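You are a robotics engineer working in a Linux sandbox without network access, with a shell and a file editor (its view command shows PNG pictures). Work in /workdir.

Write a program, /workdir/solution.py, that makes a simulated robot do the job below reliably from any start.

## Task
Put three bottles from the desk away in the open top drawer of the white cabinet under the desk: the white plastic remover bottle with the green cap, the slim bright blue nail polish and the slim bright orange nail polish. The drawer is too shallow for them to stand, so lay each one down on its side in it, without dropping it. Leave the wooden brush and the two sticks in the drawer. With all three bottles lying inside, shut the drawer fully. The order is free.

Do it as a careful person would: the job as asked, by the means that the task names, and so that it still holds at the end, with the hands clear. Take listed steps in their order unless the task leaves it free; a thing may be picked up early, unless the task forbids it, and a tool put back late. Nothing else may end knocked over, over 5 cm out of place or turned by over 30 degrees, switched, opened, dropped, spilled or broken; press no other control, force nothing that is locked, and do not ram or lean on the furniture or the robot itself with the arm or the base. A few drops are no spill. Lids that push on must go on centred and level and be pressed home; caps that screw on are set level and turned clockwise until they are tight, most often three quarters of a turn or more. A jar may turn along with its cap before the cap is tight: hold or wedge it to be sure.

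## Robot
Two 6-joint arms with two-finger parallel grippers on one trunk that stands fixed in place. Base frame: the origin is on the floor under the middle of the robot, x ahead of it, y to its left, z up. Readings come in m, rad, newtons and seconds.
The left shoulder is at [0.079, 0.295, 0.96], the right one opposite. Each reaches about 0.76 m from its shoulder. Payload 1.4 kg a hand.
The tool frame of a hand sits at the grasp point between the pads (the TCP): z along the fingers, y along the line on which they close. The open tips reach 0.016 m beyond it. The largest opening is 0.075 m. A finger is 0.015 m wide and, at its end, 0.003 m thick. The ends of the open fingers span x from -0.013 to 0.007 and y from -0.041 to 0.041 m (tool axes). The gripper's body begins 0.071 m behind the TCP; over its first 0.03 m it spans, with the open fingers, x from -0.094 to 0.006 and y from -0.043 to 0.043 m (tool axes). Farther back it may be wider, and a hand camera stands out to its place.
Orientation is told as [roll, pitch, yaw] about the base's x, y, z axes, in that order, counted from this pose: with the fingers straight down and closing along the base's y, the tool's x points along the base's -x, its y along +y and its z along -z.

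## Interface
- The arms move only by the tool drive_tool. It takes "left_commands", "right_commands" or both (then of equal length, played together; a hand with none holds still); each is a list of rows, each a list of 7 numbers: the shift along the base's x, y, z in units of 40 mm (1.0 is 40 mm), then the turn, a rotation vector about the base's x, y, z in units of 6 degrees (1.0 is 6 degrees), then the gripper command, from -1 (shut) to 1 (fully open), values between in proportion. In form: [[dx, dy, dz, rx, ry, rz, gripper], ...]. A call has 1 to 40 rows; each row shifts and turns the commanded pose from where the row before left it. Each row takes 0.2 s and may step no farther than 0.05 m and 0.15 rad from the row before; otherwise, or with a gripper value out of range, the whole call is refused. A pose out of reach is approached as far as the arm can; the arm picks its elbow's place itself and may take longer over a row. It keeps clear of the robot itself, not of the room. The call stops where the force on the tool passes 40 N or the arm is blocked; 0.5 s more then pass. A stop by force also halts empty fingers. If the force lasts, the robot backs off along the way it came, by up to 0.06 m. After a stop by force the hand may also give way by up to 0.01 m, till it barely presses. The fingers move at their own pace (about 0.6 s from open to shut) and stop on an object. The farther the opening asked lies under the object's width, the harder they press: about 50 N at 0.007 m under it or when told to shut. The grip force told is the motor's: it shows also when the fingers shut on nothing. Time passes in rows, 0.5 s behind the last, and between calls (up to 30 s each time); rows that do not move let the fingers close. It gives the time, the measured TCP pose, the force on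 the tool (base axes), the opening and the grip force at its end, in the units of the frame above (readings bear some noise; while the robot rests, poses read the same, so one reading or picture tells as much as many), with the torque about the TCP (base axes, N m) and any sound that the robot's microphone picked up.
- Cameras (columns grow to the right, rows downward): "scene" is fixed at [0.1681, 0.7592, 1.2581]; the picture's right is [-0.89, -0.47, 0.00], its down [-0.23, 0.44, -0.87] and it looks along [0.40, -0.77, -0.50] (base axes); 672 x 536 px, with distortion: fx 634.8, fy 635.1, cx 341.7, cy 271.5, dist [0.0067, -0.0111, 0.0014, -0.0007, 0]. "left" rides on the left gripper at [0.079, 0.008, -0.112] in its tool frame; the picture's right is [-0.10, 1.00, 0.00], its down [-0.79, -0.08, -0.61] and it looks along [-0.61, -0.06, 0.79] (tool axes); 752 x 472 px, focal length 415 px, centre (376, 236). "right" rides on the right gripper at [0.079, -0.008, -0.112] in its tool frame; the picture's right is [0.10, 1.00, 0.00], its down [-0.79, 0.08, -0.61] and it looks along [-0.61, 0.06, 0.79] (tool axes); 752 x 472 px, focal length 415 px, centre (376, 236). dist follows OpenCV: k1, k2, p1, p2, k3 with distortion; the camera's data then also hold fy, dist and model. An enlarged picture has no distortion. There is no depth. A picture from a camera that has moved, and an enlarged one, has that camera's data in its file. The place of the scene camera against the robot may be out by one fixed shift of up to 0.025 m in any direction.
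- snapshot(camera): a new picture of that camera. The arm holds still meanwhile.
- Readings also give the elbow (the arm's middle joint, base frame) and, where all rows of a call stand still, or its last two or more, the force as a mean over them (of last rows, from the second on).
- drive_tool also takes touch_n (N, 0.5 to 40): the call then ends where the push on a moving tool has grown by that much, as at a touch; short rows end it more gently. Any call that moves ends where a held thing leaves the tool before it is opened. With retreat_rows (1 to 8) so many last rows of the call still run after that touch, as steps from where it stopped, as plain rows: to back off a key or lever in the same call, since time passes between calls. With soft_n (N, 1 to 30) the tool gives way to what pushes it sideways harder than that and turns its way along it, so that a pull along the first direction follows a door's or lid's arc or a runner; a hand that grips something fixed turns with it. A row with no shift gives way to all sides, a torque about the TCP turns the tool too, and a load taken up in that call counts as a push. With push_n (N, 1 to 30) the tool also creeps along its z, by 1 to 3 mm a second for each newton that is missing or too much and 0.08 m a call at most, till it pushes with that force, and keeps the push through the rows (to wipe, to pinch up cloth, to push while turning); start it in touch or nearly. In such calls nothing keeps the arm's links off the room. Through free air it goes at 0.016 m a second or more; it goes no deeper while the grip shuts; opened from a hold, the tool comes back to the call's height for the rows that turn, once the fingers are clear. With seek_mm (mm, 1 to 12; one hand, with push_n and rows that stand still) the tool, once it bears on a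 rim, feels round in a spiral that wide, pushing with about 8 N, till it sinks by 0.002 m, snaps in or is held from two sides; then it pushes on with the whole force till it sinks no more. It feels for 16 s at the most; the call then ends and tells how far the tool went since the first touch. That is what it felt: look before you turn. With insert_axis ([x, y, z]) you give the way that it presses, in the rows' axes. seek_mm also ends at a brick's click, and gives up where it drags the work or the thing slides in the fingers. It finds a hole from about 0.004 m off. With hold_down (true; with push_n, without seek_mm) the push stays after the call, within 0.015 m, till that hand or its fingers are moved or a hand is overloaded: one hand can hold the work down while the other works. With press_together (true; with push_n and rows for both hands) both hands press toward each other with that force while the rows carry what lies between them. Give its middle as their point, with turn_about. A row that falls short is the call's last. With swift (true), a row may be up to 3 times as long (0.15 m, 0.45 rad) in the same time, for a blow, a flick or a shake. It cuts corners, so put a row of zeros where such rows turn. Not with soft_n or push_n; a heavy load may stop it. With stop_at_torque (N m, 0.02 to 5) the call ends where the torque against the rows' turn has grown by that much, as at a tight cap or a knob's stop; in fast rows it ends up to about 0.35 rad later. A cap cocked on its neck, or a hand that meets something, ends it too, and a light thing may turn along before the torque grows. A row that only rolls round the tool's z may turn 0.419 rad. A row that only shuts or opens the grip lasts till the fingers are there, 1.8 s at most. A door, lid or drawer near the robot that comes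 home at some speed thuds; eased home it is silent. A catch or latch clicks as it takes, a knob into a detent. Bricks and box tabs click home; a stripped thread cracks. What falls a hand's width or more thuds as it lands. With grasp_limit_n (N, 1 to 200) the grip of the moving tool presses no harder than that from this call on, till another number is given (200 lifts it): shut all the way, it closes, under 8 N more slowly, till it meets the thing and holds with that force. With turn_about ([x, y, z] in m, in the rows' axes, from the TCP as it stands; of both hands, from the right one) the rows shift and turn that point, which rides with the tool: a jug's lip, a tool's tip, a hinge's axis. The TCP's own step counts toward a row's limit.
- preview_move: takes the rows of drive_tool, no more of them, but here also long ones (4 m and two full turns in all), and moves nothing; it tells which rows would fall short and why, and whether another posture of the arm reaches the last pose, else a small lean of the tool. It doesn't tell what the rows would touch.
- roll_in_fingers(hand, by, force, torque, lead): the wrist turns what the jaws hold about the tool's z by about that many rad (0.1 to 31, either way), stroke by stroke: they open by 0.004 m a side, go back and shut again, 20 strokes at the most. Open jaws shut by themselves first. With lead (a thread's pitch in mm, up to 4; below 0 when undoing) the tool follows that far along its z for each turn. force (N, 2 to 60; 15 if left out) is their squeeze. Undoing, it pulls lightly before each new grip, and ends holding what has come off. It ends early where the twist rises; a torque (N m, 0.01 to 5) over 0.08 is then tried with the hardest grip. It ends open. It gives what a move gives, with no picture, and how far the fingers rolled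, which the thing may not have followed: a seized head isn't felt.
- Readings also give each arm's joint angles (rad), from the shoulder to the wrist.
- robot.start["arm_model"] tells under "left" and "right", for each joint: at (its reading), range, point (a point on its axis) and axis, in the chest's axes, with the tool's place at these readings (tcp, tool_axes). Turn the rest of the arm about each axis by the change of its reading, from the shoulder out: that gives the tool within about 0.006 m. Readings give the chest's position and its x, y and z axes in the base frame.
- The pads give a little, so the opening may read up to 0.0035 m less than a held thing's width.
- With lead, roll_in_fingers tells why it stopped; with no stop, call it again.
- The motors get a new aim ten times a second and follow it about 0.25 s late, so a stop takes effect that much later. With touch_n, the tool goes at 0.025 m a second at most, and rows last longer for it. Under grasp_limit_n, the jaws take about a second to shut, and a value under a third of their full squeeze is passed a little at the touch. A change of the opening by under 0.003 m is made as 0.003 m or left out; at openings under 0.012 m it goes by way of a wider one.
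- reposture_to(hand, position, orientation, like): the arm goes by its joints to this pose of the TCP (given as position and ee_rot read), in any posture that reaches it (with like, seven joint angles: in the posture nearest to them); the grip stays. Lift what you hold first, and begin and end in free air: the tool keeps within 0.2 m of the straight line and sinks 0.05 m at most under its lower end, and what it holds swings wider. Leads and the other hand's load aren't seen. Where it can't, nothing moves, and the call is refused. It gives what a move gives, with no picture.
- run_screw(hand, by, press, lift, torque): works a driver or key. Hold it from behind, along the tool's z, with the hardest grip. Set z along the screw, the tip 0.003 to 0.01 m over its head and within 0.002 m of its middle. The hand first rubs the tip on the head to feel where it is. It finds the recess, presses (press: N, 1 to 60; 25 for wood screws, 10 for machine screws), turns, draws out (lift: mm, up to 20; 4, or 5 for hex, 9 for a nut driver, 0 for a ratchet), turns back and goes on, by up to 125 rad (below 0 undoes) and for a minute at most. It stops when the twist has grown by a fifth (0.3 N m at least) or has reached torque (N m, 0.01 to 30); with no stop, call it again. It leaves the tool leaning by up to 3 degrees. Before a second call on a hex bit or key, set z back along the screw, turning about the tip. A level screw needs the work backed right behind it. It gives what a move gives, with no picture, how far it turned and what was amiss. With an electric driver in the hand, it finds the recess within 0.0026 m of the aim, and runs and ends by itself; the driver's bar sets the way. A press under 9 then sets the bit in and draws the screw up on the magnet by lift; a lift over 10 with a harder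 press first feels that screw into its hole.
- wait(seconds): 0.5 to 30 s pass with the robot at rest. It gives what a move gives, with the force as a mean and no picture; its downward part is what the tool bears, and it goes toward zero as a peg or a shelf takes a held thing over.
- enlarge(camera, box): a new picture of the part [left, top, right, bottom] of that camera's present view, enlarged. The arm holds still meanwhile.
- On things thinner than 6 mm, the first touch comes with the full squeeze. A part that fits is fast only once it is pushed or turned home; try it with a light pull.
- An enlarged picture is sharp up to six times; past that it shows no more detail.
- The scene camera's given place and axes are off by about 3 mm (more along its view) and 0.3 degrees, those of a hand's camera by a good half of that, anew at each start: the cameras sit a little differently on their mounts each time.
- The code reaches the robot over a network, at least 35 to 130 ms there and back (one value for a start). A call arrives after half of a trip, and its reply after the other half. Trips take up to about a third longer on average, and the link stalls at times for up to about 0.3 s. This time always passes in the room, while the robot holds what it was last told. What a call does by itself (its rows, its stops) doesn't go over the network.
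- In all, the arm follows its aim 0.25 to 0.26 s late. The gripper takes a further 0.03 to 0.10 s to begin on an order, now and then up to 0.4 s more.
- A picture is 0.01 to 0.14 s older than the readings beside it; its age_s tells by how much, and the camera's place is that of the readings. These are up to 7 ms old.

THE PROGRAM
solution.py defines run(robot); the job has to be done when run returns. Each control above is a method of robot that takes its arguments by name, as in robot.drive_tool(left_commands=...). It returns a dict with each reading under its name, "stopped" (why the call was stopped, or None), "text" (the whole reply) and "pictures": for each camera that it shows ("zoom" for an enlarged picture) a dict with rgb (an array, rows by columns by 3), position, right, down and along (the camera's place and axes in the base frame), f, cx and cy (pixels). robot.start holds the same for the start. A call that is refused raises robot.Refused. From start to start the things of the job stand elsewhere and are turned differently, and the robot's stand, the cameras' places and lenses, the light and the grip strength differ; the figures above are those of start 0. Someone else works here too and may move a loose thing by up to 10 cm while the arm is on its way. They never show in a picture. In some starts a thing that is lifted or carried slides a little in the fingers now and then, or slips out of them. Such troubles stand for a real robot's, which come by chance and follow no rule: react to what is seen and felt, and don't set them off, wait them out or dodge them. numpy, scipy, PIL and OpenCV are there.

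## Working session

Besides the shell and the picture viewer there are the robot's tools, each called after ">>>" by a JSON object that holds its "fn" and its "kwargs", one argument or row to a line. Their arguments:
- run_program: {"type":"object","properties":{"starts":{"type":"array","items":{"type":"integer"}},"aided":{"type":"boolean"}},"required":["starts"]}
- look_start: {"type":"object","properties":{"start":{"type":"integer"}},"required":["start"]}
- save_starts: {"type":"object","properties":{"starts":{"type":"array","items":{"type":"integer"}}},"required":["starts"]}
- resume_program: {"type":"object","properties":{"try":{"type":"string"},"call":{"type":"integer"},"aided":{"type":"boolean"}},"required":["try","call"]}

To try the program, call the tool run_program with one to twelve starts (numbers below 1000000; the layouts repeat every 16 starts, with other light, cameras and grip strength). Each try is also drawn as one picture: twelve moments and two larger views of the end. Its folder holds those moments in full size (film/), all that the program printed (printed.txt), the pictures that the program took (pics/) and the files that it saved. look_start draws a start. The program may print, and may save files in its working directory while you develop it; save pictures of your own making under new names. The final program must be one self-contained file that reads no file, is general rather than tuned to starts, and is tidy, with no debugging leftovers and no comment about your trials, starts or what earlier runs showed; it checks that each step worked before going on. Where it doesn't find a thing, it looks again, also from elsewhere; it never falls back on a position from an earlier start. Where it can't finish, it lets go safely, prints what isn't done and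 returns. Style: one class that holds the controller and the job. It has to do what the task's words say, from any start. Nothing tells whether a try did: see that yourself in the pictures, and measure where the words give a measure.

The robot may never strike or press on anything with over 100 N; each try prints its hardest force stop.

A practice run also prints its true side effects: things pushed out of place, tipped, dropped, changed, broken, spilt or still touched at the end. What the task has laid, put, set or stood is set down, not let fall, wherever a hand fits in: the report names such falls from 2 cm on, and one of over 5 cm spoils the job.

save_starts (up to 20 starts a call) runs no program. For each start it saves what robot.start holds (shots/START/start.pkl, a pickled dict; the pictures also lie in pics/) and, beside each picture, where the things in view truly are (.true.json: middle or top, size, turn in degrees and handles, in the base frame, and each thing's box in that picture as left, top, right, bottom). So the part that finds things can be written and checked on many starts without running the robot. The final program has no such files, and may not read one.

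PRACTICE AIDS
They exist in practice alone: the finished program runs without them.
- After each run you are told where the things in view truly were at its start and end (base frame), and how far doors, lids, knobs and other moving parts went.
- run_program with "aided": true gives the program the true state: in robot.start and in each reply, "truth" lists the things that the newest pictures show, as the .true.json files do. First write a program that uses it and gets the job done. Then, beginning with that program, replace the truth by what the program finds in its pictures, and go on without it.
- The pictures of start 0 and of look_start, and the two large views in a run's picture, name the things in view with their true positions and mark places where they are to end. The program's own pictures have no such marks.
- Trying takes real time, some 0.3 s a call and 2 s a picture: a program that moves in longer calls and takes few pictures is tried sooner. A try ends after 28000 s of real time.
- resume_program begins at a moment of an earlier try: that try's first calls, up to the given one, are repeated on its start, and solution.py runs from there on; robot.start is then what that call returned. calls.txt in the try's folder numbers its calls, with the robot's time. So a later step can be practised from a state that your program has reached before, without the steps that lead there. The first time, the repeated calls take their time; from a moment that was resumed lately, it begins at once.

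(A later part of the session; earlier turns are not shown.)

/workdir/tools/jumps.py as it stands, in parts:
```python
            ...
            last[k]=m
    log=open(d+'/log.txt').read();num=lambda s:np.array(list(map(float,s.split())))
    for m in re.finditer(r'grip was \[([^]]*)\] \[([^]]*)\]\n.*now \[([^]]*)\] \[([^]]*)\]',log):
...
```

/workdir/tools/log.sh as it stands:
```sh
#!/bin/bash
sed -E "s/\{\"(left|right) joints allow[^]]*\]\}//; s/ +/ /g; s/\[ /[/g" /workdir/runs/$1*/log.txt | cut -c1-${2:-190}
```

View /workdir/view/a.png

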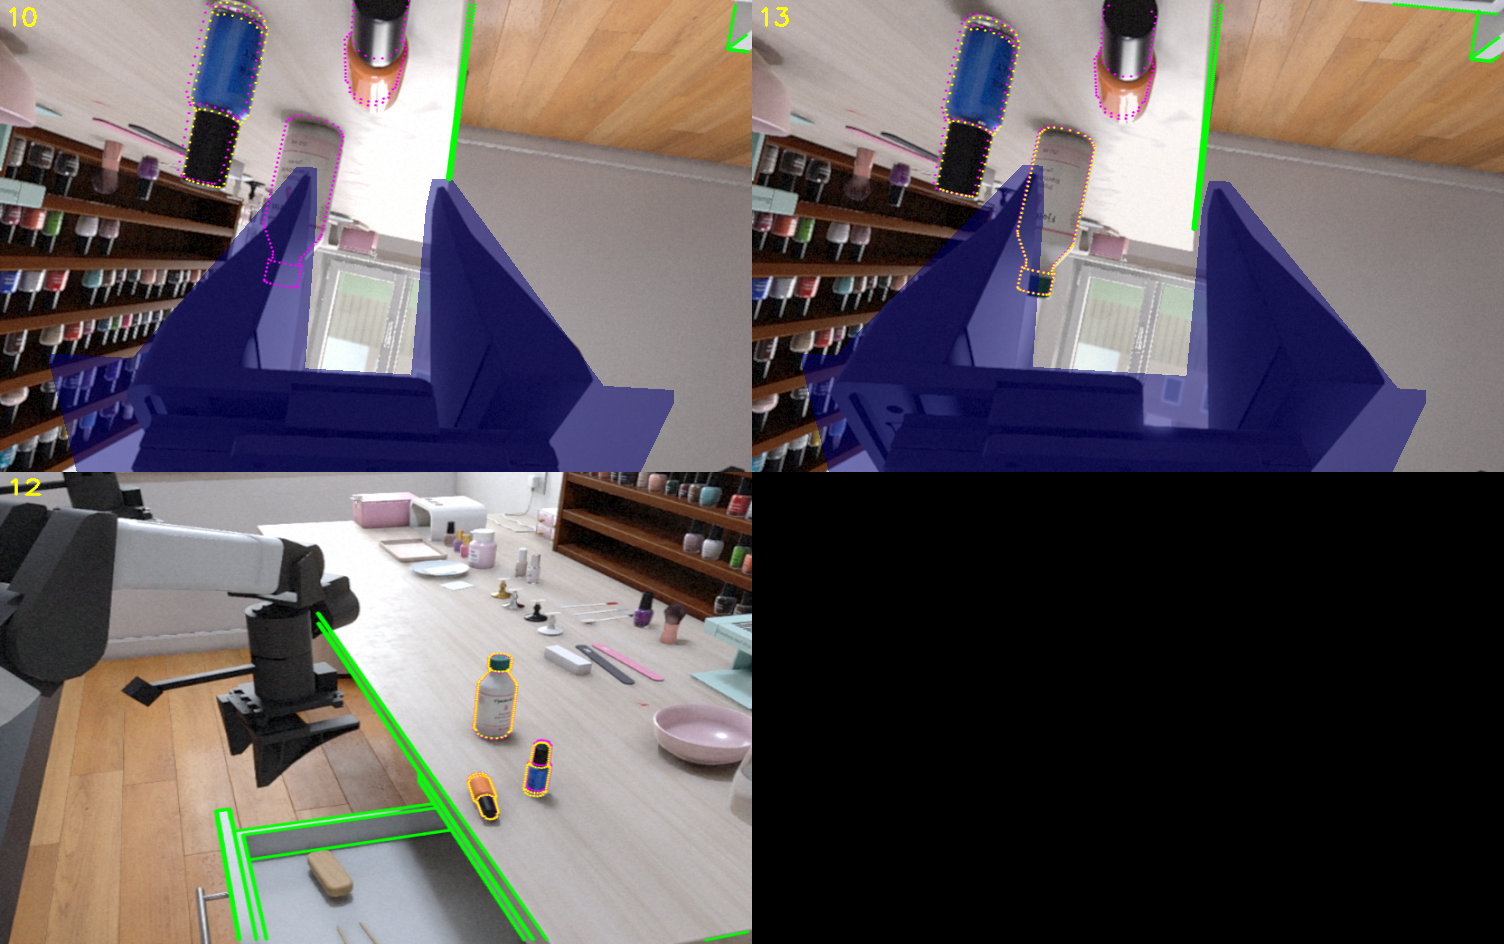

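```bash
cd /workdir; grep -H " unconf " runs/02[0-9]*/log.txt runs/01[5-9]*/log.txt | sed -E 's/runs\///; s/\/log.txt//; s/ +/ /g' | awk '{s=$7; sub("s","",s); if (s+0>=0.42) print}' | cut -c1-110 | head -70; grep -c " unconf " runs/02[0-9]*/log.txt | awk -F: '{n+=$2} END{print n}'; cat tools/dev.py | sed -n 1,200p | grep -n -i "unconf" 
```

```text
023_start2407: blue unconf S l0.10/0.15 r0.56 s0.87 [ 50.7 -44.2 740.5] [ 0 0 100] / S l0.11/0.73 r0.89 s0.77 
023_start49: oran unconf L l0.06/0.60 r0.60 s0.70 [-110.2 -102.9 503. ] [-100 -1 0]
023_start49: oran unconf L l0.08/0.60 r0.64 s0.71 [-108.3 -103.2 503.1] [-100 -1 0]
023_start51: blue unconf L l-0.13/1.00 r0.83 s0.66 [-18.3 -55.7 753.8] [-15 -99 -3]
023_start52: oran unconf S l0.28/0.34 r0.64 s0.50 [ 5.1 18.1 739.9] [ 0 0 100]
023_start52: remo unconf S l-0.09/0.98 r0.56 s0.69 [108.3 60.4 740.4] [ 0 0 100]
023_start52: remo unconf S l-0.06/0.92 r0.31 s0.51 [108.4 61.6 740.8] [ 0 0 100]
023_start54: oran unconf S l0.26/0.26 r0.72 s0.76 [ 3.8 17.8 739.9] [ 0 0 100] / S l0.06/0.97 r1.21 s0.53 [ 56
023_start54: remo unconf S l0.28/0.91 r0.77 s0.49 [145.4 7.3 740.4] [ 0 0 100]
023_start54: remo unconf S l0.23/0.83 r0.51 s0.45 [147. 7.6 741.2] [ 0 0 100]
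023_start56: blue unconf L l-0.02/0.02 r0.12 s0.44 [ -57.2 -144.2 503.1] [-12 99 1]
023_start57: remo unconf S l0.20/0.80 r0.46 s0.52 [174.5 38. 740.9] [ 0 0 100]
023_start61: oran unconf S l0.86/1.00 r1.73 s0.69 [ 19.5 6.5 742.1] [ 0 0 100] / S l0.81/1.00 r1.91 s0.71 [ 7.
023_start61: remo unconf S l0.47/0.47 r0.63 s0.56 [ 84.2 209.6 741.6] [ 0 0 100]
023_start61: oran unconf L l-0.05/0.55 r0.05 s0.46 [-248.3 -37.9 502.9] [96 29 -2]
025_start54: oran unconf S l0.26/0.26 r0.72 s0.76 [ 3.8 17.8 739.9] [ 0 0 100] / S l0.06/0.97 r1.21 s0.53 [ 56
025_start54: remo unconf S l0.21/0.83 r0.50 s0.42 [146.1 7.5 740.9] [ 0 0 100]
025_start56: oran unconf L l0.20/0.20 r0.52 s0.47 [-220.6 -142.5 502.8] [ -8 100 0]
025_start64: blue unconf L l0.21/0.21 r0.34 s0.52 [-43.6 -39.8 502.8] [-58 -81 0]
025_start72: oran unconf S l0.38/0.38 r0.87 s0.74 [ 3. 17.4 740.1] [ 0 0 100] / S l-0.01/1.00 r1.42 s0.40 [ 55
026_start81: oran unconf L l0.17/1.00 r0.91 s0.64 [-10.1 -15.7 753.8] [-17 -98 -3]
026_start81: oran unconf L l0.14/1.00 r1.04 s0.64 [-10.1 -18. 753. ] [-18 -98 -3]
026_start81: oran unconf L l-0.02/1.00 r1.01 s0.69 [-10.5 -15.8 752.6] [-19 -98 0]
026_start81: oran unconf L l-0.08/1.00 r0.87 s0.67 [-10.9 -19.6 753.2] [-19 -98 -2]
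026_start81: oran unconf L l0.10/1.00 r1.14 s0.69 [-10.5 -16.2 752.4] [-19 -98 0]
026_start81: oran unconf L l0.07/1.00 r1.03 s0.68 [-10.3 -15.6 752.5] [-19 -98 0]
026_start82: oran unconf L l0.02/1.00 r1.00 s0.76 [-13.6 -13.7 752.6] [-23 -97 0]
026_start82: oran unconf L l0.24/1.00 r0.86 s0.60 [-14.7 -21.2 751.5] [-22 -98 1]
026_start82: remo unconf L l0.08/0.25 r0.28 s0.50 [ -31.2 -126.1 512. ] [-34 94 0]
026_start84: remo unconf S l0.34/0.38 r0.44 s0.84 [112.5 63.6 739.8] [ 0 0 100]
026_start85: remo unconf L l-0.13/0.80 r0.10 s0.42 [-87.4 -84. 514.2] [10 99 0]
026_start86: remo unconf S l-0.24/0.98 r0.13 s0.48 [141.2 13.3 739.5] [ 0 0 100]
026_start89: remo unconf S l0.06/0.60 r0.17 s0.58 [172.2 37.2 740.6] [ 0 0 100]
026_start89: remo unconf S l0.23/0.23 r0.39 s0.77 [169.5 37. 740.5] [ 0 0 100]
026_start93: blue unconf S l0.14/0.23 r0.70 s0.72 [ 56. -48.3 741.9] [ 0 0 100] / S l0.12/0.65 r0.97 s0.82 [ 7
017_start123462: remo unconf S l0.26/0.91 r0.71 s0.56 [150.1 11.9 742. ] [ 0 0 100]
017_start1600: remo unconf S l1.00/1.00 r1.59 s0.49 [ 96.6 51.7 740.9] [ 0 0 100] / S l0.84/1.00 r2.00 s0.73 [
017_start2407: remo unconf S l-0.07/0.37 r0.51 s0.56 [ 59.8 -113.2 740.2] [ 0 0 100]
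017_start2407: remo unconf S l0.13/1.00 r0.85 s0.61 [ 49.3 -118.4 745.4] [ 0 0 100]
017_start2407: remo unconf S l0.33/1.00 r1.74 s0.69 [ 62. -107.9 742.6] [ 0 0 100] / S l0.48/1.00 r1.87 s0.71 
017_start2407: remo unconf S l-0.05/0.35 r0.50 s0.59 [ 59.8 -113.3 740. ] [ 0 0 100]
017_start2407: remo unconf S l0.15/1.00 r0.95 s0.66 [ 49.5 -121.9 744.9] [ 0 0 100]
017_start2407: remo unconf S l-0.05/0.35 r0.56 s0.60 [ 59.6 -113.3 739.9] [ 0 0 100]
017_start2407: remo unconf S l0.13/0.98 r0.92 s0.70 [ 44.1 -117.1 741.4] [ 0 0 100]
017_start2407: remo unconf S l-0.05/0.35 r0.54 s0.62 [ 59.4 -112.3 740.2] [ 0 0 100]
017_start2407: remo unconf S l0.17/1.00 r0.98 s0.66 [ 48.3 -118.6 744.2] [ 0 0 100]
017_start2407: remo unconf S l-0.04/0.34 r0.58 s0.64 [ 59.5 -112.9 739.9] [ 0 0 100]
017_start2407: remo unconf S l0.15/0.98 r0.89 s0.69 [ 44.7 -117.9 741.5] [ 0 0 100]
017_start2407: remo unconf S l0.29/1.00 r1.69 s0.67 [ 61.4 -111.3 743. ] [ 0 0 100] / S l0.46/1.00 r1.85 s0.71
017_start2407: remo unconf S l-0.07/0.37 r0.59 s0.63 [ 59.5 -112.6 740.2] [ 0 0 100]
017_start2407: remo unconf S l0.15/1.00 r1.03 s0.68 [ 49.2 -121.2 743.2] [ 0 0 100]
017_start2407: remo unconf S l0.35/1.00 r1.76 s0.69 [ 61.9 -109.1 742.8] [ 0 0 100] / S l0.50/1.00 r1.89 s0.71
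017_start2407: remo unconf S l-0.05/0.35 r0.56 s0.66 [ 59.1 -112.5 740. ] [ 0 0 100]
017_start2407: remo unconf S l0.12/1.00 r1.01 s0.69 [ 49.1 -121.7 743. ] [ 0 0 100]
017_start250011: oran unconf S l0.15/0.15 r0.45 s0.70 [ 3.6 18. 740. ] [ 0 0 100]
017_start320002: oran unconf S l-0.26/0.82 r0.56 s0.66 [ -8.8 -326. 739.3] [ 0 0 100]
017_start320002: remo unconf S l-0.04/0.34 r0.48 s0.69 [ -4.4 -249.7 741.5] [ 0 0 100]
017_start320002: oran unconf S l-0.40/1.00 r1.11 s0.65 [ -1.8 -337.4 740.8] [ 0 0 100]
017_start320002: oran unconf S l-0.40/1.00 r-0.01 s0.46 [ 0.8 -314.6 739. ] [ 0 0 100]
017_start320002: remo unconf S l0.34/0.85 r1.18 s0.57 [ -0.4 -245.6 738.2] [ 0 0 100] / S l0.35/0.85 r1.30 s0.
017_start320002: oran unconf S l-0.15/0.53 r0.17 s0.78 [ -6. -331.2 742. ] [ 0 0 100]
017_start320002: oran unconf S l-0.40/1.00 r0.77 s0.47 [ 0.3 -340.8 743.5] [ 0 0 100]
017_start320002: oran unconf S l-0.32/0.74 r0.39 s0.64 [ -6.1 -324.1 743.8] [ 0 0 100]
017_start320002: oran unconf S l-0.34/0.83 r0.27 s0.58 [ -7. -321.8 743.7] [ 0 0 100]
017_start320002: remo unconf S l0.50/1.00 r1.61 s0.62 [ 0.9 -244.3 742.8] [ 0 0 100] / S l0.60/1.00 r1.77 s0.6
017_start320002: oran unconf S l-0.34/0.87 r0.51 s0.48 [ -7.5 -324.2 738.8] [ 0 0 100]
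017_start320002: remo unconf S l-0.04/0.34 r0.47 s0.61 [ -1. -246. 741.1] [ 0 0 100]
017_start320002: oran unconf S l-0.40/1.00 r1.09 s0.61 [ 0.4 -333.4 740.4] [ 0 0 100]
017_start320002: oran unconf S l-0.40/1.00 r0.07 s0.48 [ 1.2 -314.8 738.9] [ 0 0 100]
017_start320002: oran unconf S l-0.11/0.34 r0.16 s0.74 [ -6.1 -329. 740.6] [ 0 0 100]
75
63:_wrap('confirm_bottle', lambda J, r, dt, v, b: J.last_fits and say('     ', b.name[:4], 'CONF ' + _fit(r) if r else 'unconf ' + ' / '.join(map(_fit, J.last_fits))), _clear)
```

```bash
cd /workdir; cat src/c_model.py src/f_move.py; cat tools/offline.py
```

```text
class Setback(Exception):
    """A step did not work; the message tells why."""


class BottleJob:
    def __init__(self, robot):
        self.robot = robot
        self.reading = robot.start
        self.random = np.random.default_rng(0)
        self.state, self.spread = np.zeros(34), None
        self.wires = furniture_wires()
        self.mounts = {hand: self.mount(hand) for hand in SIDE}
        self.blanks = {hand: self.view_of(hand, robot.start["pictures"][hand]) for hand in SIDE}
        self.whites = {}
        self.aim = {hand: self.joints(hand) for hand in SIDE}
        self.strain = {hand: np.zeros(6) for hand in SIDE}
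        self.opening = {hand: WIDE_OPEN for hand in SIDE}
        self.hand = self.grip = None
        self.contents = []
        self.planning = self.shut = False
        self.bottles = [SimpleNamespace(name=name, foot=None, axis=None, **kind)
                        for name, kind in BOTTLES.items()]

    def scatter(self, centres, width, count):
        """The centres themselves and so many random sets of points round them, for a search."""
        noise = self.random.normal(size=(count, *np.shape(centres)))
        return np.concatenate([[centres], centres + width * noise])

    # Where the arms truly are. The state holds the furniture's place and heading in the base
    # frame, how far the drawer is out, the shift and turn of the scene camera, and for each arm
    # six joint offsets and a shift and turn of the tool that hold for its present posture only.

    @property
    def out(self):
        return self.state[3]

    @staticmethod
    def arm_part(hand):
        return np.arange(12) + (10 if hand == "left" else 22)

    def read_pose(self, hand):
        axes = Rotation.from_euler("xyz", self.reading[hand + "_ee_rot"]).as_matrix() @ TOOL_DOWN
        return np.array(self.reading[hand + "_position"], float), axes

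    def joints(self, hand):
        q = solve_joints(hand, *self.read_pose(hand))
        if q[2] < JOINT_LOW[2] + 0.2:
            q[1:4] = np.array(self.reading[hand + "_joint angles"])[[1, 3, 4]]
        return q

    def from_base(self, place, axes, state=None):
        state = self.state if state is None else state
        back = about(Z, -state[..., 2])
        return rotated(back, place - state[..., :3] * [1, 1, 0]), back @ axes

    def frames(self, hand, q, state=None):
        state = self.state if state is None else state
        error = state[..., self.arm_part(hand)]
        *links, (place, axes) = chain(hand, q + error[..., :6])
        links.append((place + rotated(axes, error[..., 6:9]), axes @ turn(error[..., 9:])))
        return [self.from_base(*link, state) for link in links]

    def tool(self, hand, q=None):
        return self.frames(hand, self.joints(hand) if q is None else q)[-1]

    def joints_for(self, hand, place, axes):
        """What the joints have to read for the tool to be truly at this pose."""
        error, forth = self.state[self.arm_part(hand)], about(Z, self.state[2])
        axes = axes @ turn(-error[9:])
        place = rotated(forth, place - rotated(axes, error[6:9])) + [*self.state[:2], 0]
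        q = solve_joints(hand, place, forth @ axes)
        q[..., 2] = np.where(q[..., 2] > 0, q[..., 2], -1)
        return q - error[:6]

    def leave_posture(self, hand, change):
        """Forget the tool's own error, the more so the farther the joints are about to move."""
        part, kept = self.arm_part(hand)[6:], np.ones(len(self.state))
        kept[part] = np.exp(-change @ change / 0.8 ** 2)
        self.state, self.spread = self.state * kept, self.spread * np.outer(kept, kept)
        self.spread[part, part] += (1 - kept[part] ** 2) * POSTURE_DOUBT ** 2

    def shoulder(self, hand):
        return self.frames(hand, np.zeros(6))[0][0]

    def heading_to(self, hand, place):
        way = place - self.shoulder(hand)
        return np.arctan2(way[..., 1], way[..., 0])

    def parked(self, hand):
        """Joint angles for a hand that waits: drawn in, and turned outward where there is room."""
        q = np.array([(SIDE[hand] * out, -0.3, 2, 1.35, 0, 0) for out in (0.35, 0.15, 0, -0.15)])
        clear = gap(self.arm_balls(hand, q, WIDE_OPEN), fixed_solids() + outer_solids())
        return q[np.minimum(clear, 0.04).argmax()]

    # What is in the way.

    def arm_balls(self, hand, q, opening, load=None):
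        frames = self.frames(hand, q)
        on_tool = hand_balls(hand, opening)
        parts = ((frames[6], on_tool if load is None else np.vstack([on_tool, load])),
                 (frames[3], [(0, 0, 0, 0.043), (-0.064, 0, 0.074, 0.04), (-0.05, 0, 0.04, 0.03)]),
                 (frames[2], [(-0.06, 0, z, 0.036) for z in (0.05, 0.09, 0.13, 0.17, 0.21)]))
        balls = []
        for (place, axes), local in parts:
            local = np.asarray(local, float)
            points = place[..., None, :] + local[:, :3] @ transposed(axes)
            radii = np.broadcast_to(local[:, 3:], points.shape[:-1] + (1,))
            balls.append(np.concatenate([points, radii], axis=-1))
        return np.concatenate(balls, axis=-2)

    def robot_solids(self, hand):
        """The trunk and the other arm."""
        solids = [block((-0.1, -0.4, CHEST_UNDER), (CHEST_FRONT, 0.4, CHEST_TOP)),
                  rod((0.04, 0, 0), (0.04, 0, 0.8), 0.085)]
        for solid in solids:
            solid.centre, solid.axes = self.from_base(solid.centre, solid.axes)
        other = OTHER[hand]
        frames = self.frames(other, self.parked(other) if self.planning else self.joints(other))
        (shoulder, _), (elbow, _), (wrist, _), (place, axes) = frames[1:4] + frames[6:]
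        gripper = block((-0.14, -0.06, -0.28), (0.1, 0.06, 0.016))
        gripper.centre, gripper.axes = place + axes @ gripper.centre, axes
        return solids + [rod(shoulder, elbow, 0.06), rod(elbow, wrist, 0.07), gripper]

    def room_solids(self, hand, without=None, floor=FLOOR):
        """All that a hand must not touch."""
        solids = fixed_solids() + outer_solids() + drawer_solids(self.out, floor)
        solids += self.robot_solids(hand) + self.contents
        for bottle in self.bottles:
            if bottle is not without:
                solids += bottle_solids(bottle)
        return solids

    def line(self, hand, place, axes, shift, count=5):
        """For each pose, the joint angles at so many steps along a straight shift from it."""
        share = np.linspace(0, 1, count)[:, None]
        places = place[..., None, :] + share * np.asarray(shift)[..., None, :]
        return self.joints_for(hand, places, axes[..., None, :, :])

    # Moving.

    def send(self, hand, path, **options):
        """Command these joint angles, one set a row. Gives whether all of them were played."""
        for first in range(0, len(path), 40):
            place, axes = chain(hand, np.vstack([self.aim[hand], path[first:first + 40]]))[-1]
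            turns = Rotation.from_matrix(axes[1:] @ transposed(axes[:-1])).as_rotvec(degrees=True)
            grip = np.full(len(turns), np.clip(2 * self.opening[hand] / WIDE_OPEN - 1, -1, 1))
            rows = np.c_[np.diff(place, axis=0) / 0.04, turns / 6, grip]
            self.reading = self.robot.drive_tool(**{hand + "_commands": rows.tolist()}, **options)
            if self.reading["stopped"] or "out of reach" in self.reading["text"]:
                self.aim[hand], self.strain[hand] = self.joints(hand), np.zeros(6)
                return False
            for q in path[first:first + 40]:
                strain = self.strain[hand] + q - self.aim[hand]
                self.aim[hand], self.strain[hand] = q, np.clip(strain, -JOINT_STICK, JOINT_STICK)
        return True

    def play(self, hand, path, speed, lead=1.0):
        """Move the joints as the path tells, starting and ending gently, at about that speed.

        A joint sticks till its aim leads it by some strain; that is added, times lead.
        """
        path = spaced(np.vstack([self.joints(hand), path]), 0.01)
        place, axes = chain(hand, path)[-1]
        turns = angle_between(axes[1:], axes[:-1])
        steps = np.maximum(np.linalg.norm(np.diff(place, axis=0), axis=1), 0.27 * turns)
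        way = np.r_[0, np.cumsum(steps + 1e-9)]
        pace = np.minimum(np.arange(1, 4 + way[-1] / (0.2 * speed)), 3)
        pace = np.minimum(pace, pace[::-1])
        stations = np.r_[0, np.cumsum(pace)] / pace.sum() * way[-1]
        path = np.stack([np.interp(stations, way, q) for q in path.T], axis=1)
        strain, aims = self.strain[hand], []
        offset = self.aim[hand] - lead * strain - path[0]
        for q, step in zip(path[1:], np.diff(path, axis=0)):
            strain = np.clip(strain + np.clip(6 * step, -0.012, 0.012), -JOINT_STICK, JOINT_STICK)
            aims.append(q + offset + lead * strain)
        return self.send(hand, np.array(aims))

    def ease_off(self, hand, aim, strain):
        """Stop pressing on something: go back to an earlier aim."""
        self.send(hand, spaced([self.aim[hand], aim], 0.04))
        self.strain[hand] = strain

    def set_fingers(self, hand, opening, **options):
        self.opening[hand] = opening
        self.send(hand, np.tile(self.aim[hand], (2, 1)), **options)

    def check_motion(self, done):
        """Raise a setback if the hold on a bottle has failed or something has stopped the arm."""
        grasp, stopped = self.grip, not done and self.reading["stopped"]
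        if grasp:
            if stopped:
                self.reading = self.robot.wait(seconds=2)
            width = self.reading[grasp.hand + "_opening"]
            if width < grasp.bottle.cap[0][1]:
                self.end_grip()
                raise Setback(f"the {grasp.bottle.name} slipped out of the fingers")
            if width < 0.8 * grasp.width:
                grasp.width = width
                raise Setback(f"the {grasp.bottle.name} slid to its neck in the fingers")
        if stopped:
            raise Setback(f"the arm was stopped: {stopped}")

    def settle(self, hand, q, tolerance):
        """The joints are soft and stick, so aim beyond what is missing till the tool is there."""
        place, axes = self.tool(hand, q)
        unloaded, misses = (self.aim[hand], self.strain[hand]), []
        for lead in (1, 1, 0.6, 0.4, 0.3, 0.2):
            now, now_axes = self.tool(hand)
            if max(np.linalg.norm(place - now), 0.1 * angle_between(axes, now_axes)) < tolerance:
                return
            misses.append(place - now)
            if len(misses) > 2 and min(misses[-3:] @ unit(misses[-1])) > max(tolerance, 0.007):
                self.ease_off(hand, *unloaded)
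                raise Setback("something is in the way of the arm")
            self.check_motion(self.play(hand, q, 0.1, lead))

    def reach(self, hand, place, axes):
        """Joint angles for a pose; where the arm is a little short, for one that much nearer."""
        q = self.line(hand, place, axes, 0.006 * unit(self.shoulder(hand) - place), 7)
        usable = q[joint_room(q) > -0.04]
        if not len(usable):
            raise Setback("the place is out of reach")
        return usable[0]

    def slide(self, hand, place, axes, speed=0.05, tolerance=0.002):
        """Go straight to a pose nearby."""
        goal = self.reach(hand, place, axes)
        (start, start_axes), (place, axes) = self.tool(hand), self.tool(hand, goal)
        share = np.linspace(0, 1, 8)[1:, None]
        turns = turn(share * Rotation.from_matrix(axes @ start_axes.T).as_rotvec())
        path = self.joints_for(hand, start + share * (place - start), turns @ start_axes)
        self.check_motion(self.play(hand, path[path[:, 2] > 0], speed))
        self.settle(hand, goal, tolerance)

    def route(self, hand, goal):
        """A curve in the joints to the goal that keeps clear of everything."""
        start, grasp = self.joints(hand), self.grip
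        load = grasp and bottle_balls(grasp.bottle, grasp.foot, grasp.axis)
        opening = max(self.reading[hand + "_opening"], self.opening[hand])
        solids = self.room_solids(hand, without=grasp and grasp.bottle)
        s = (1 - np.cos(np.linspace(0, np.pi, 24)))[:, None] / 2
        shapes = 4 * s * (1 - s) * np.c_[1 + 0 * s, 4 * s - 2]

        def judge(bends):
            q = start + s * (goal - start) + shapes @ bends
            balls = self.arm_balls(hand, q, opening, load)
            clear = gap(balls, solids)
            strides = np.linalg.norm(np.gradient(balls[..., ::9, :3], axis=1), axis=-1).max(axis=-1)
            toll = 1 + 12 * shortfall(clear, 0.055) + 20 * shortfall(joint_room(q) + 0.1, 0.12)
            if grasp:
                x, y, _ = self.tool(hand, q)[0].transpose(2, 0, 1)
                aside = np.maximum(np.abs(y) - INNER_HALF, INNER_FRONT - self.out - x)
                toll += 10 * np.clip(np.minimum(aside, DESK_EDGE - x) + 0.02, 0, 0.1)
            too_near = min(0.015, clear[0, [0, -1]].min() - 0.003) - clear.min(axis=1)
            return (strides * toll).sum(axis=1) + 100 * np.maximum(too_near, 0), q, clear

        for boldness in (1, 1, 1.5, 2, 2.5):
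            best = np.zeros((1, 2, 6))
            for width in (0.35, 0.25, 0.15, 0.1, 0.06, 0.04):
                noise = self.random.normal(size=(48, 2, 6)) * self.random.random((48, 1, 1))
                noise *= [[boldness * width], [boldness * width / 2]]
                bends = np.vstack([best, np.resize(best, noise.shape) + noise])
                cost, paths, clear = judge(bends)
                best = bends[np.argsort(cost)[:4]]
            path, clear = paths[cost.argmin()], clear[cost.argmin()]
            if clear[-1] > -0.005 and clear.min() > min(0.012, clear[[0, -1]].min() - 0.004):
                return path
        raise Setback("there is no clear way for the arm")

    def travel(self, hand, place, axes, tolerance=0.004):
        """Go to a pose, round whatever is in the way."""
        self.leave_posture(hand, self.reach(hand, place, axes) - self.joints(hand))
        goal = self.reach(hand, place, axes)
        self.check_motion(self.play(hand, self.route(hand, goal), 0.1 if self.grip else 0.13))
        self.settle(hand, goal, tolerance)

    def park(self, hand):
        self.travel(hand, *self.tool(hand, self.parked(hand)), 0.03)

    def use(self, hand):
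        """Make room for this hand by parking the other."""
        if hand != self.hand:
            self.park(OTHER[hand])
            self.hand = hand

    def look_at(self, hand, points, distance, pitch, aside=0.0):
        """Take a picture with the hand's camera that shows the points, clear of the fingers."""
        (offset, lens), blank = self.mounts[hand], self.blanks[hand]
        points = np.reshape(points, (-1, 3))
        target = points.mean(axis=0)
        swing, tilt, scale, high = (a.ravel() for a in np.meshgrid(
            np.linspace(-0.6, 0.6, 9), np.linspace(-0.3, 0.3, 5), (0.85, 1, 1.15),
            (0.33, 0.26, 0.19, 0.12)))
        sight = unit(Z - high[:, None] * Y) @ lens.T
        axes = tool_axes(self.heading_to(hand, target) / 2 + aside + swing, pitch + tilt)
        place = target - rotated(axes, offset + distance * scale[:, None] * sight)
        eye = place + rotated(axes, offset)
        pixels = project(blank, (eye, axes @ lens), points)
        shown = cells(blank, pixels)[2] & (pixels[..., 1] > 25)
        shown = (shown & ~hidden(eye[:, None], points, self.screens())).mean(axis=-1)
        q = self.joints_for(hand, place, axes)
        clear = gap(self.arm_balls(hand, q, WIDE_OPEN), self.room_solids(hand))
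        cost = (swing ** 2 + 3 * tilt ** 2 + 2 * np.abs(scale - 1) - high - 4 * shown
                + 5 * shortfall(clear, 0.06) + shortfall(joint_room(q), 0.25))
        cost[(clear < 0.025) | (joint_room(q) < 0)] = np.inf
        if not np.isfinite(cost.min()):
            return None
        self.opening[hand] = WIDE_OPEN
        self.travel(hand, place[cost.argmin()], axes[cost.argmin()], 0.03)
        return self.look(hand)
import sys,time;sys.path.insert(0,'/workdir/tools');sys.path.insert(0,'/workdir')
from common import load
from job import *
import job
np.set_printoptions(precision=3,suppress=True,linewidth=200)
NAMES={'orange nail polish':'tangerine nail polish','blue nail polish':'cobalt nail polish','remover bottle':'polish remover bottle'}
def contents(out=0.3):
    b=block((-.022,-.049,0),(.022,.049,.036));b.centre=np.array([.133-out,.08,.507]);b.axes=about(Z,np.radians(10))
    S=[b]
    for u,a in((.128,6),(.163,12)):
        d=about(Z,np.radians(a))@Y*.055;c=np.array([u-out,-.07,.492]);k=block((0,0,0),(.007,.107,.012));k.centre=c+.004*Z;k.axes=about(Z,np.radians(a));S.append(k)
    return S
def setup(i):
    s,T,A=load(i);J=BottleJob(SimpleNamespace(start=dict(s)));dr=A['top pedestal drawer'];a=-unit(np.array(dr['axis']))
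    o=np.array(dr['handles'][0])+.338*a;J.spread=np.eye(34)*1e-6;J.state[:4]=o[0],o[1],np.arctan2(a[1],a[0]),.3
    for b in J.bottles:
        c=np.array(A[NAMES[b.name]]['centre']);c[2]=.74;b.foot=J.from_base(c,np.eye(3))[0];b.axis=Z
    J.contents=contents();return J
def put(J,h,q):
    p,R=chain(h,np.array(q,float))[-1];J.reading[h+'_position']=p;J.reading[h+'_ee_rot']=Rotation.from_matrix(R@TOOL_DOWN).as_euler('xyz')
    J.reading[h+'_joint angles']=[0,q[1],0,q[2],q[3],0,0]
def desc(p):
    if p is None:return 'NONE'
    g,b=p.grasp,p.bed
    return f"{g.bottle.name[0]}{g.hand[0].upper()} c{p.cost:4.1f} s{np.degrees(g.slant):.0f} r{g.room:.2f} ({b.choice[0]*1000:4.0f},{b.choice[1]*1000:4.0f},{(np.degrees(b.choice[2])+180)%360-180:4.0f}) b{b.cost:.1f}"
def playout(J):
    out=[]
    for h in SIDE:put(J,h,J.parked(h))
    for _ in range(3):
        p=J.next_plan();p and setattr(p.grasp,'room',joint_room(J.joints_for(p.grasp.hand,p.grasp.place,p.grasp.axes)));out.append(desc(p)+(p and f' L{np.degrees(np.arccos(-J.tool(p.grasp.hand,J.lookout(p.grasp))[1][2,2])):.0f}' or ''))
        if not p:break
        b=p.grasp.bottle;b.foot=p.bed.foot.copy();b.foot[2]=FLOOR+b.radius;b.axis=unit(p.bed.axis*[1,1,0]);J.hand=p.grasp.hand
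    return out
if __name__=='__main__':
    for i in map(int,sys.argv[1:]):
        J=setup(i);t=time.time();print(f'{i:2d}',' | '.join(playout(J)),round(time.time()-t),flush=True)
```

```bash
cd /workdir; for s in 86 93; do tools/log.sh 026_start$s | grep -E "FAULT|PRINT|PLAN| L l" | cut -c1-170 | head -24; echo; done; sed -n 110,265p src/a_head.py
```

```text
FAULT kind tip 3
PLAN (14s) orange nail polish right cost 0.65 slant 80 foot [29.2 -0. 7.2] op 0.062 | bed [-217.5 -101.4] hd 88 tilt 9 lean 8 c 0.5 place [-217.7 -111.1 509. ]
 grip L l0.44/0.68 r1.11 s0.60 [-207.6 -134.9 603.7] [4 99 16] now [28.1 0.5 7.7] [-98. 0. -18.]
 oran unconf L l0.10/1.00 r0.35 s0.34 [-219.7 -133.3 502.3] [13 99 -1]
 oran CONF L l0.93/0.93 r2.03 s0.45 [-217.1 -138.5 502.3] [-2 100 -2]
 oran OK L l0.93/0.93 r2.05 s0.45 [-217.2 -138.2 502.5] [-2 100 -1]
PLAN (9s) blue nail polish right cost 1.54 slant 75 foot [28.5 -0. 9.7] op 0.062 | bed [-219.1 1.1] hd -61 tilt 5 lean -5 c 1.4 place [-223.7 9.6 508.4]
 grip L l0.68/0.68 r1.29 s0.62 [-226. 27.9 603.3] [49 -87 12] now [26.6 0.6 11.6] [-96. 0. -29.]
 oran unconf L l0.10/1.00 r0.44 s0.39 [-230.4 -137.9 502.6] [-18 98 -1]
 blue CONF L l1.00/1.00 r2.17 s0.63 [-243.5 29. 503.3] [50 -87 0]
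 blue OK L l1.00/1.00 r2.20 s0.63 [-243.5 27.7 502.4] [51 -86 0]
 oran CONF L l0.96/0.96 r2.01 s0.48 [-216.9 -138.4 502.3] [-2 100 -1]
 oran OK L l0.96/0.96 r2.00 s0.48 [-216.9 -138.4 502.3] [-2 100 -1]
 blue CONF L l0.98/1.00 r1.91 s0.46 [-240.4 29.6 502.4] [48 -88 -1]
 blue OK L l0.98/1.00 r1.91 s0.46 [-240.5 29.5 502.5] [48 -88 -1]
PLAN (1s) remover bottle right cost 6.62 slant 80 foot [82.7 -0. 20.7] op 0.075 | bed [-53.4 -69.2] hd 117 tilt 3 lean -27 c 1.0 place [-63.4 -55.6 523.2]
FAULT dropped remover bottle at [143.3 10.7 741.2]
PRINT Trying again: the remover bottle slipped out of the fingers.
 oran unconf L l0.10/1.00 r0.30 s0.28 [-214. -133. 502.4] [1 100 0]
 blue CONF L l1.00/1.00 r2.17 s0.63 [-243.2 28.5 502.8] [50 -87 0]
 blue OK L l1.00/1.00 r2.19 s0.62 [-243.3 28. 502.4] [50 -86 0]
 remo OK L l0.89/1.00 r1.86 s0.63 [177.9 34.4 762.1] [18 -98 0]
 oran CONF L l1.00/1.00 r2.15 s0.48 [-217.7 -138.3 502.2] [-1 100 -1]
 oran OK L l1.00/1.00 r2.13 s0.49 [-217.2 -138.3 502.5] [-2 100 -1]

FAULT kind tip 2
PLAN (39s) orange nail polish left cost 2.00 slant 90 foot [30. -0. 2.] op 0.062 | bed [-218.6 -13.5] hd -94 tilt 16 lean -2 c 1.7 place [-217.8 -3.8 512.6]
 grip L l0.62/0.76 r1.23 s0.58 [-215.2 39.7 603.4] [-6 -96 29] now [27.2 0.3 2.8] [-100. 0. -1.]
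 oran CONF L l1.00/1.00 r2.34 s0.75 [-221. 25.4 502.3] [6 -100 2]
 oran OK L l1.00/1.00 r2.35 s0.74 [-221.1 25.2 502.2] [6 -100 2]
 oran CONF L l1.00/1.00 r2.23 s0.51 [-217.9 25.7 502.8] [4 -100 -1]
 oran OK L l1.00/1.00 r2.21 s0.52 [-220.9 25.6 502.7] [7 -100 -1]
PLAN (29s) blue nail polish left cost 3.22 slant 75 foot [28.5 0. 9.7] op 0.062 | bed [-205.8 -106.5] hd 33 tilt 17 lean -27 c 2.8 place [-214.3 -111. 514.2]
FAULT dropped blue nail polish at [56. -53.2 740.8]
PRINT Trying again: the blue nail polish slipped out of the fingers.
 oran CONF L l1.00/1.00 r2.34 s0.75 [-221.4 25.4 502.3] [7 -100 2]
 oran OK L l1.00/1.00 r2.35 s0.75 [-221.2 25.3 502.2] [7 -100 2]
 blue OK L l1.00/1.00 r2.65 s0.57 [49.6 -13.5 752.1] [18 98 2]
 oran CONF L l1.00/1.00 r2.21 s0.50 [-218. 25.7 502.8] [5 -100 -1]
 oran OK L l1.00/1.00 r2.21 s0.50 [-218. 25.8 502.8] [5 -100 -1]
PLAN (13s) remover bottle left cost 3.10 slant 70 foot [74. -0. 24.8] op 0.075 | bed [-65.7 18.6] hd -141 tilt 9 lean 31 c 2.9 place [-72.9 11.4 524.2]
 grip L l0.18/0.36 r0.88 s0.78 [-47.9 69.1 592.1] [-78 -58 22] now [66.2 0.3 34.2] [-91. -0. -41.]
 oran CONF L l0.99/1.00 r2.33 s0.74 [-221.2 25.3 502.3] [7 -100 2]
 oran OK L l1.00/1.00 r2.33 s0.75 [-221.2 25.6 502.5] [7 -100 2]
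 blue CONF L l1.00/1.00 r2.68 s0.58 [50.1 -13.6 751.9] [17 99 2]
 blue OK L l1.00/1.00 r2.66 s0.58 [49.6 -12.6 752.4] [18 98 2]
 remo CONF L l0.96/1.00 r1.88 s0.76 [-15.9 59.4 515.8] [-75 -66 -1]
 remo OK L l0.96/1.00 r1.94 s0.76 [-16.7 59.3 515.9] [-75 -67 -2]
 oran CONF L l1.00/1.00 r2.25 s0.51 [-217.9 25.8 502.7] [5 -100 -1]

        frames.append((place, axes))
    return frames + [(place + rotated(axes, WRIST_TO_TCP), axes)]


def solve_joints(hand, place, axes):
    """Elbow-up joint angles for a tool pose; the arm is straight where it is out of reach."""
    wrist = place - rotated(axes, WRIST_TO_TCP) - [0.06, 0.3 * SIDE[hand], 0.96]
    heading = np.arctan2(wrist[..., 1], wrist[..., 0])
    m = about(Z, -heading) @ axes
    swing = -np.arcsin(np.clip(m[..., 1, 2], -1, 1))
    roll = np.arctan2(m[..., 1, 0], m[..., 1, 1])
    pitch = np.arctan2(m[..., 0, 2], m[..., 2, 2]) % (2 * np.pi)
    out = np.hypot(wrist[..., 0], wrist[..., 1]) - 0.02 - 0.074 * np.sin(pitch)
    up = wrist[..., 2] - 0.074 * np.cos(pitch)
    upper, fore, crook = 0.264, np.hypot(0.06, 0.245), np.arctan2(0.06, 0.245)
    cosine = (out ** 2 + up ** 2 - upper ** 2 - fore ** 2) / (2 * upper * fore)
    bend = np.arccos(np.clip(cosine, -1, 1))
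    shoulder = np.arctan2(out, up) - np.arctan2(fore * np.sin(bend), upper + fore * np.cos(bend))
    elbow = np.where(cosine > 1, 0.0, bend + crook)
    return np.stack([heading, shoulder, elbow, pitch - shoulder - elbow, swing, roll], axis=-1)


def joint_room(q):
    """How far the joints may still turn before they meet a limit or the wrist meets the chest."""
    shoulder, fore = q[..., 1], q[..., 1] + q[..., 2]
    out = 0.02 + 0.264 * np.sin(shoulder) + 0.245 * np.sin(fore) - 0.06 * np.cos(fore)
    height = 0.96 + 0.264 * np.cos(shoulder) + 0.245 * np.cos(fore) + 0.06 * np.sin(fore)
    ahead = np.maximum(0.06 + out * np.cos(q[..., 0]) - CHEST_FRONT, 0)
    chest = np.hypot(ahead, height - np.clip(height, CHEST_UNDER, CHEST_TOP)) - 0.058
    return np.minimum(np.minimum(q - JOINT_LOW, JOINT_HIGH - q).min(axis=-1), 10 * chest)


def spaced(corners, step):
    """Points along a polyline, at most step apart."""
    corners = np.asarray(corners, float)
    runs = [np.linspace(a, b, int(np.linalg.norm(b - a) / step) + 1, endpoint=False)
            for a, b in zip(corners[:-1], corners[1:])]
    return np.vstack(runs + [corners[-1:]])


def level_grid(low, high, height, step):
    x, y = np.meshgrid(*(np.arange(a, b, step) for a, b in zip(low, high)))
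    return np.c_[x.ravel(), y.ravel(), np.full(x.size, height)]


def hand_balls(hand, opening):
    """Balls (x, y, z, radius) in the tool frame that stand for the gripper and its camera."""
    x, z = spaced(FINGER_OUTLINE, 0.012).T
    thick = np.interp(z, [-0.05, -0.012, 0.016], [0.022, 0.008, 0.003])
    balls = [np.c_[x, side * (opening / 2 + out), z, 0 * x]
             for side in (1, -1) for out in (0 * thick, thick)]
    balls += [[(x, y, -0.078, 0.012) for x in (-0.087, -0.063, -0.039, -0.015)
               for y in (-0.032, 0, 0.032)],
              [(-0.044, 0, z, 0.031) for z in (-0.1, -0.125, -0.15, -0.175, -0.195)],
              [(-0.082, 0, -0.098, 0.018)],
              [(x, 0.004 * SIDE[hand], -0.121, 0.01) for x in np.arange(-0.005, 0.08, 0.013)],
              [(0.0863, 0.008 * SIDE[hand] + y, -0.1215, 0.015) for y in (-0.01, 0.01)]]
    return np.vstack(balls)


def rings(outline, count):
    """Points round a body of revolution that stands on the origin."""
    angle = np.linspace(0, 2 * np.pi, count, endpoint=False)
    return np.vstack([np.c_[r * np.cos(angle), r * np.sin(angle), np.full(count, h)]
                      for h, r in outline])


def bottle_balls(bottle, foot, axis):
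    """Balls that stand for a bottle with its foot and axis as given."""
    r, (neck, cap_radius) = bottle.radius, bottle.cap[0]
    inner = [(0, 0, h, r) for h in np.linspace(r, bottle.body[2][0], 6)]
    inner += [(0, 0, h, cap_radius) for h in np.linspace(neck, bottle.length - cap_radius, 3)]
    rims = rings([(0, r), (bottle.length, cap_radius)], 8)
    balls = np.vstack([inner, np.c_[rims, np.zeros(len(rims))]])
    return np.c_[foot + balls[:, :3] @ axes_along(axis).T, balls[:, 3]]


def at_rest(bottle):
    """Foot and axis of a bottle that has settled, standing or lying, on what is under it."""
    mark = bottle.foot + bottle.mark * bottle.axis
    on_desk = mark[0] > DESK_EDGE - 0.005 and mark[2] > DESK_UNDER
    standing = bottle.axis[2] > 0.7
    axis = Z if standing else unit(bottle.axis * [1, 1, 0])
    mark[2] = (DESK_TOP if on_desk else FLOOR) + (bottle.mark if standing else bottle.radius)
    return mark - bottle.mark * axis, axis


def block(low, high):
    low, high = np.array(low, float), np.array(high, float)
    return SimpleNamespace(centre=(low + high) / 2, half=np.abs(high - low) / 2, axes=np.eye(3),
                           round=False)


def rod(a, b, radius):
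    a, b = np.array(a, float), np.array(b, float)
    return SimpleNamespace(centre=(a + b) / 2, axes=axes_along(unit(b - a)), round=True,
                           half=np.array([radius, radius, np.linalg.norm(b - a) / 2]))


def bottle_solids(bottle):
    if bottle.foot is None:
        return []
    neck, cap_radius = bottle.cap[0]
    foot, neck, top = (bottle.foot + h * bottle.axis for h in (0, neck, bottle.length))
    return [rod(foot, neck, bottle.radius), rod(neck, top, cap_radius)]


def gap(balls, solids):
    """Least distance of each set of balls from the solids; below zero where they overlap."""
    least = np.full(balls.shape[:-2], 1.0)
    for solid in solids:
        p = np.abs((balls[..., :3] - solid.centre) @ solid.axes)
        x, y, z = p[..., 0], p[..., 1], p[..., 2] - solid.half[2]
        if solid.round:
            x = np.hypot(x, y) - solid.half[0]
            outside, deepest = np.maximum(x, 0) ** 2, np.maximum(x, z)
        else:
            x, y = x - solid.half[0], y - solid.half[1]
            outside = np.maximum(x, 0) ** 2 + np.maximum(y, 0) ** 2
            deepest = np.maximum(np.maximum(x, y), z)
        distance = np.sqrt(outside + np.maximum(z, 0) ** 2) + np.minimum(deepest, 0)
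        least = np.minimum(least, (distance - balls[..., 3]).min(axis=-1))
    return least


def fixed_solids():
    """The desk and the cabinet."""
    solids = [block((DESK_EDGE, DESK_END, DESK_UNDER), (0.65, 1.5, DESK_TOP)),
              block((APRON_FRONT, DESK_END + 0.03, APRON_UNDER), (0.02, 1.5, DESK_UNDER)),
              block((-0.02, DESK_END + 0.03, 0), (0.03, DESK_END + 0.08, DESK_UNDER)),
              block((0, -PANEL_HALF, BOARD_UNDER), (0.5, PANEL_HALF, BOARD_TOP)),
              block((0, -PANEL_HALF, 0), (0.5, PANEL_HALF, PANEL_UNDER - 0.003))]
    return solids + [block((PANEL_THICK, s * (PANEL_HALF - 0.018), 0), (0.5, s * PANEL_HALF, 0.6))
                     for s in (1, -1)]


def outer_solids():
    """The space beside the desk and deep over it, where other things stand."""
    return [block((-1, -1, 0), (1, DESK_END - 0.27, 1.2)), block((0.28, -1, 0), (1, 1.5, 1.3))]


def drawer_solids(out, floor=FLOOR, face=0.0):
    """The drawer, drawn out by that much; its floor and its face may be set back."""
    front, back, under = PANEL_THICK - out, 0.5 - out, floor - 0.01
    bar = np.array([-out - HANDLE_OUT, 0, HANDLE_HEIGHT])
    return [block((face - out, -PANEL_HALF, PANEL_UNDER), (front, PANEL_HALF, PANEL_TOP)),
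            block((front, -OUTER_HALF, under), (INNER_FRONT - out, OUTER_HALF, RIM)),
            block((front, -OUTER_HALF, under), (back, -INNER_HALF, RIM)),
            block((front, INNER_HALF, under), (back, OUTER_HALF, RIM)),
            block((front, -OUTER_HALF, under), (back, OUTER_HALF, floor)),
            rod(bar - HANDLE_HALF * Y, bar + HANDLE_HALF * Y, HANDLE_RADIUS)]


def shortfall(value, wanted):
    """A cost that grows as a margin falls under what is wanted."""
    return np.maximum(0, 1 - value / wanted) ** 2
```

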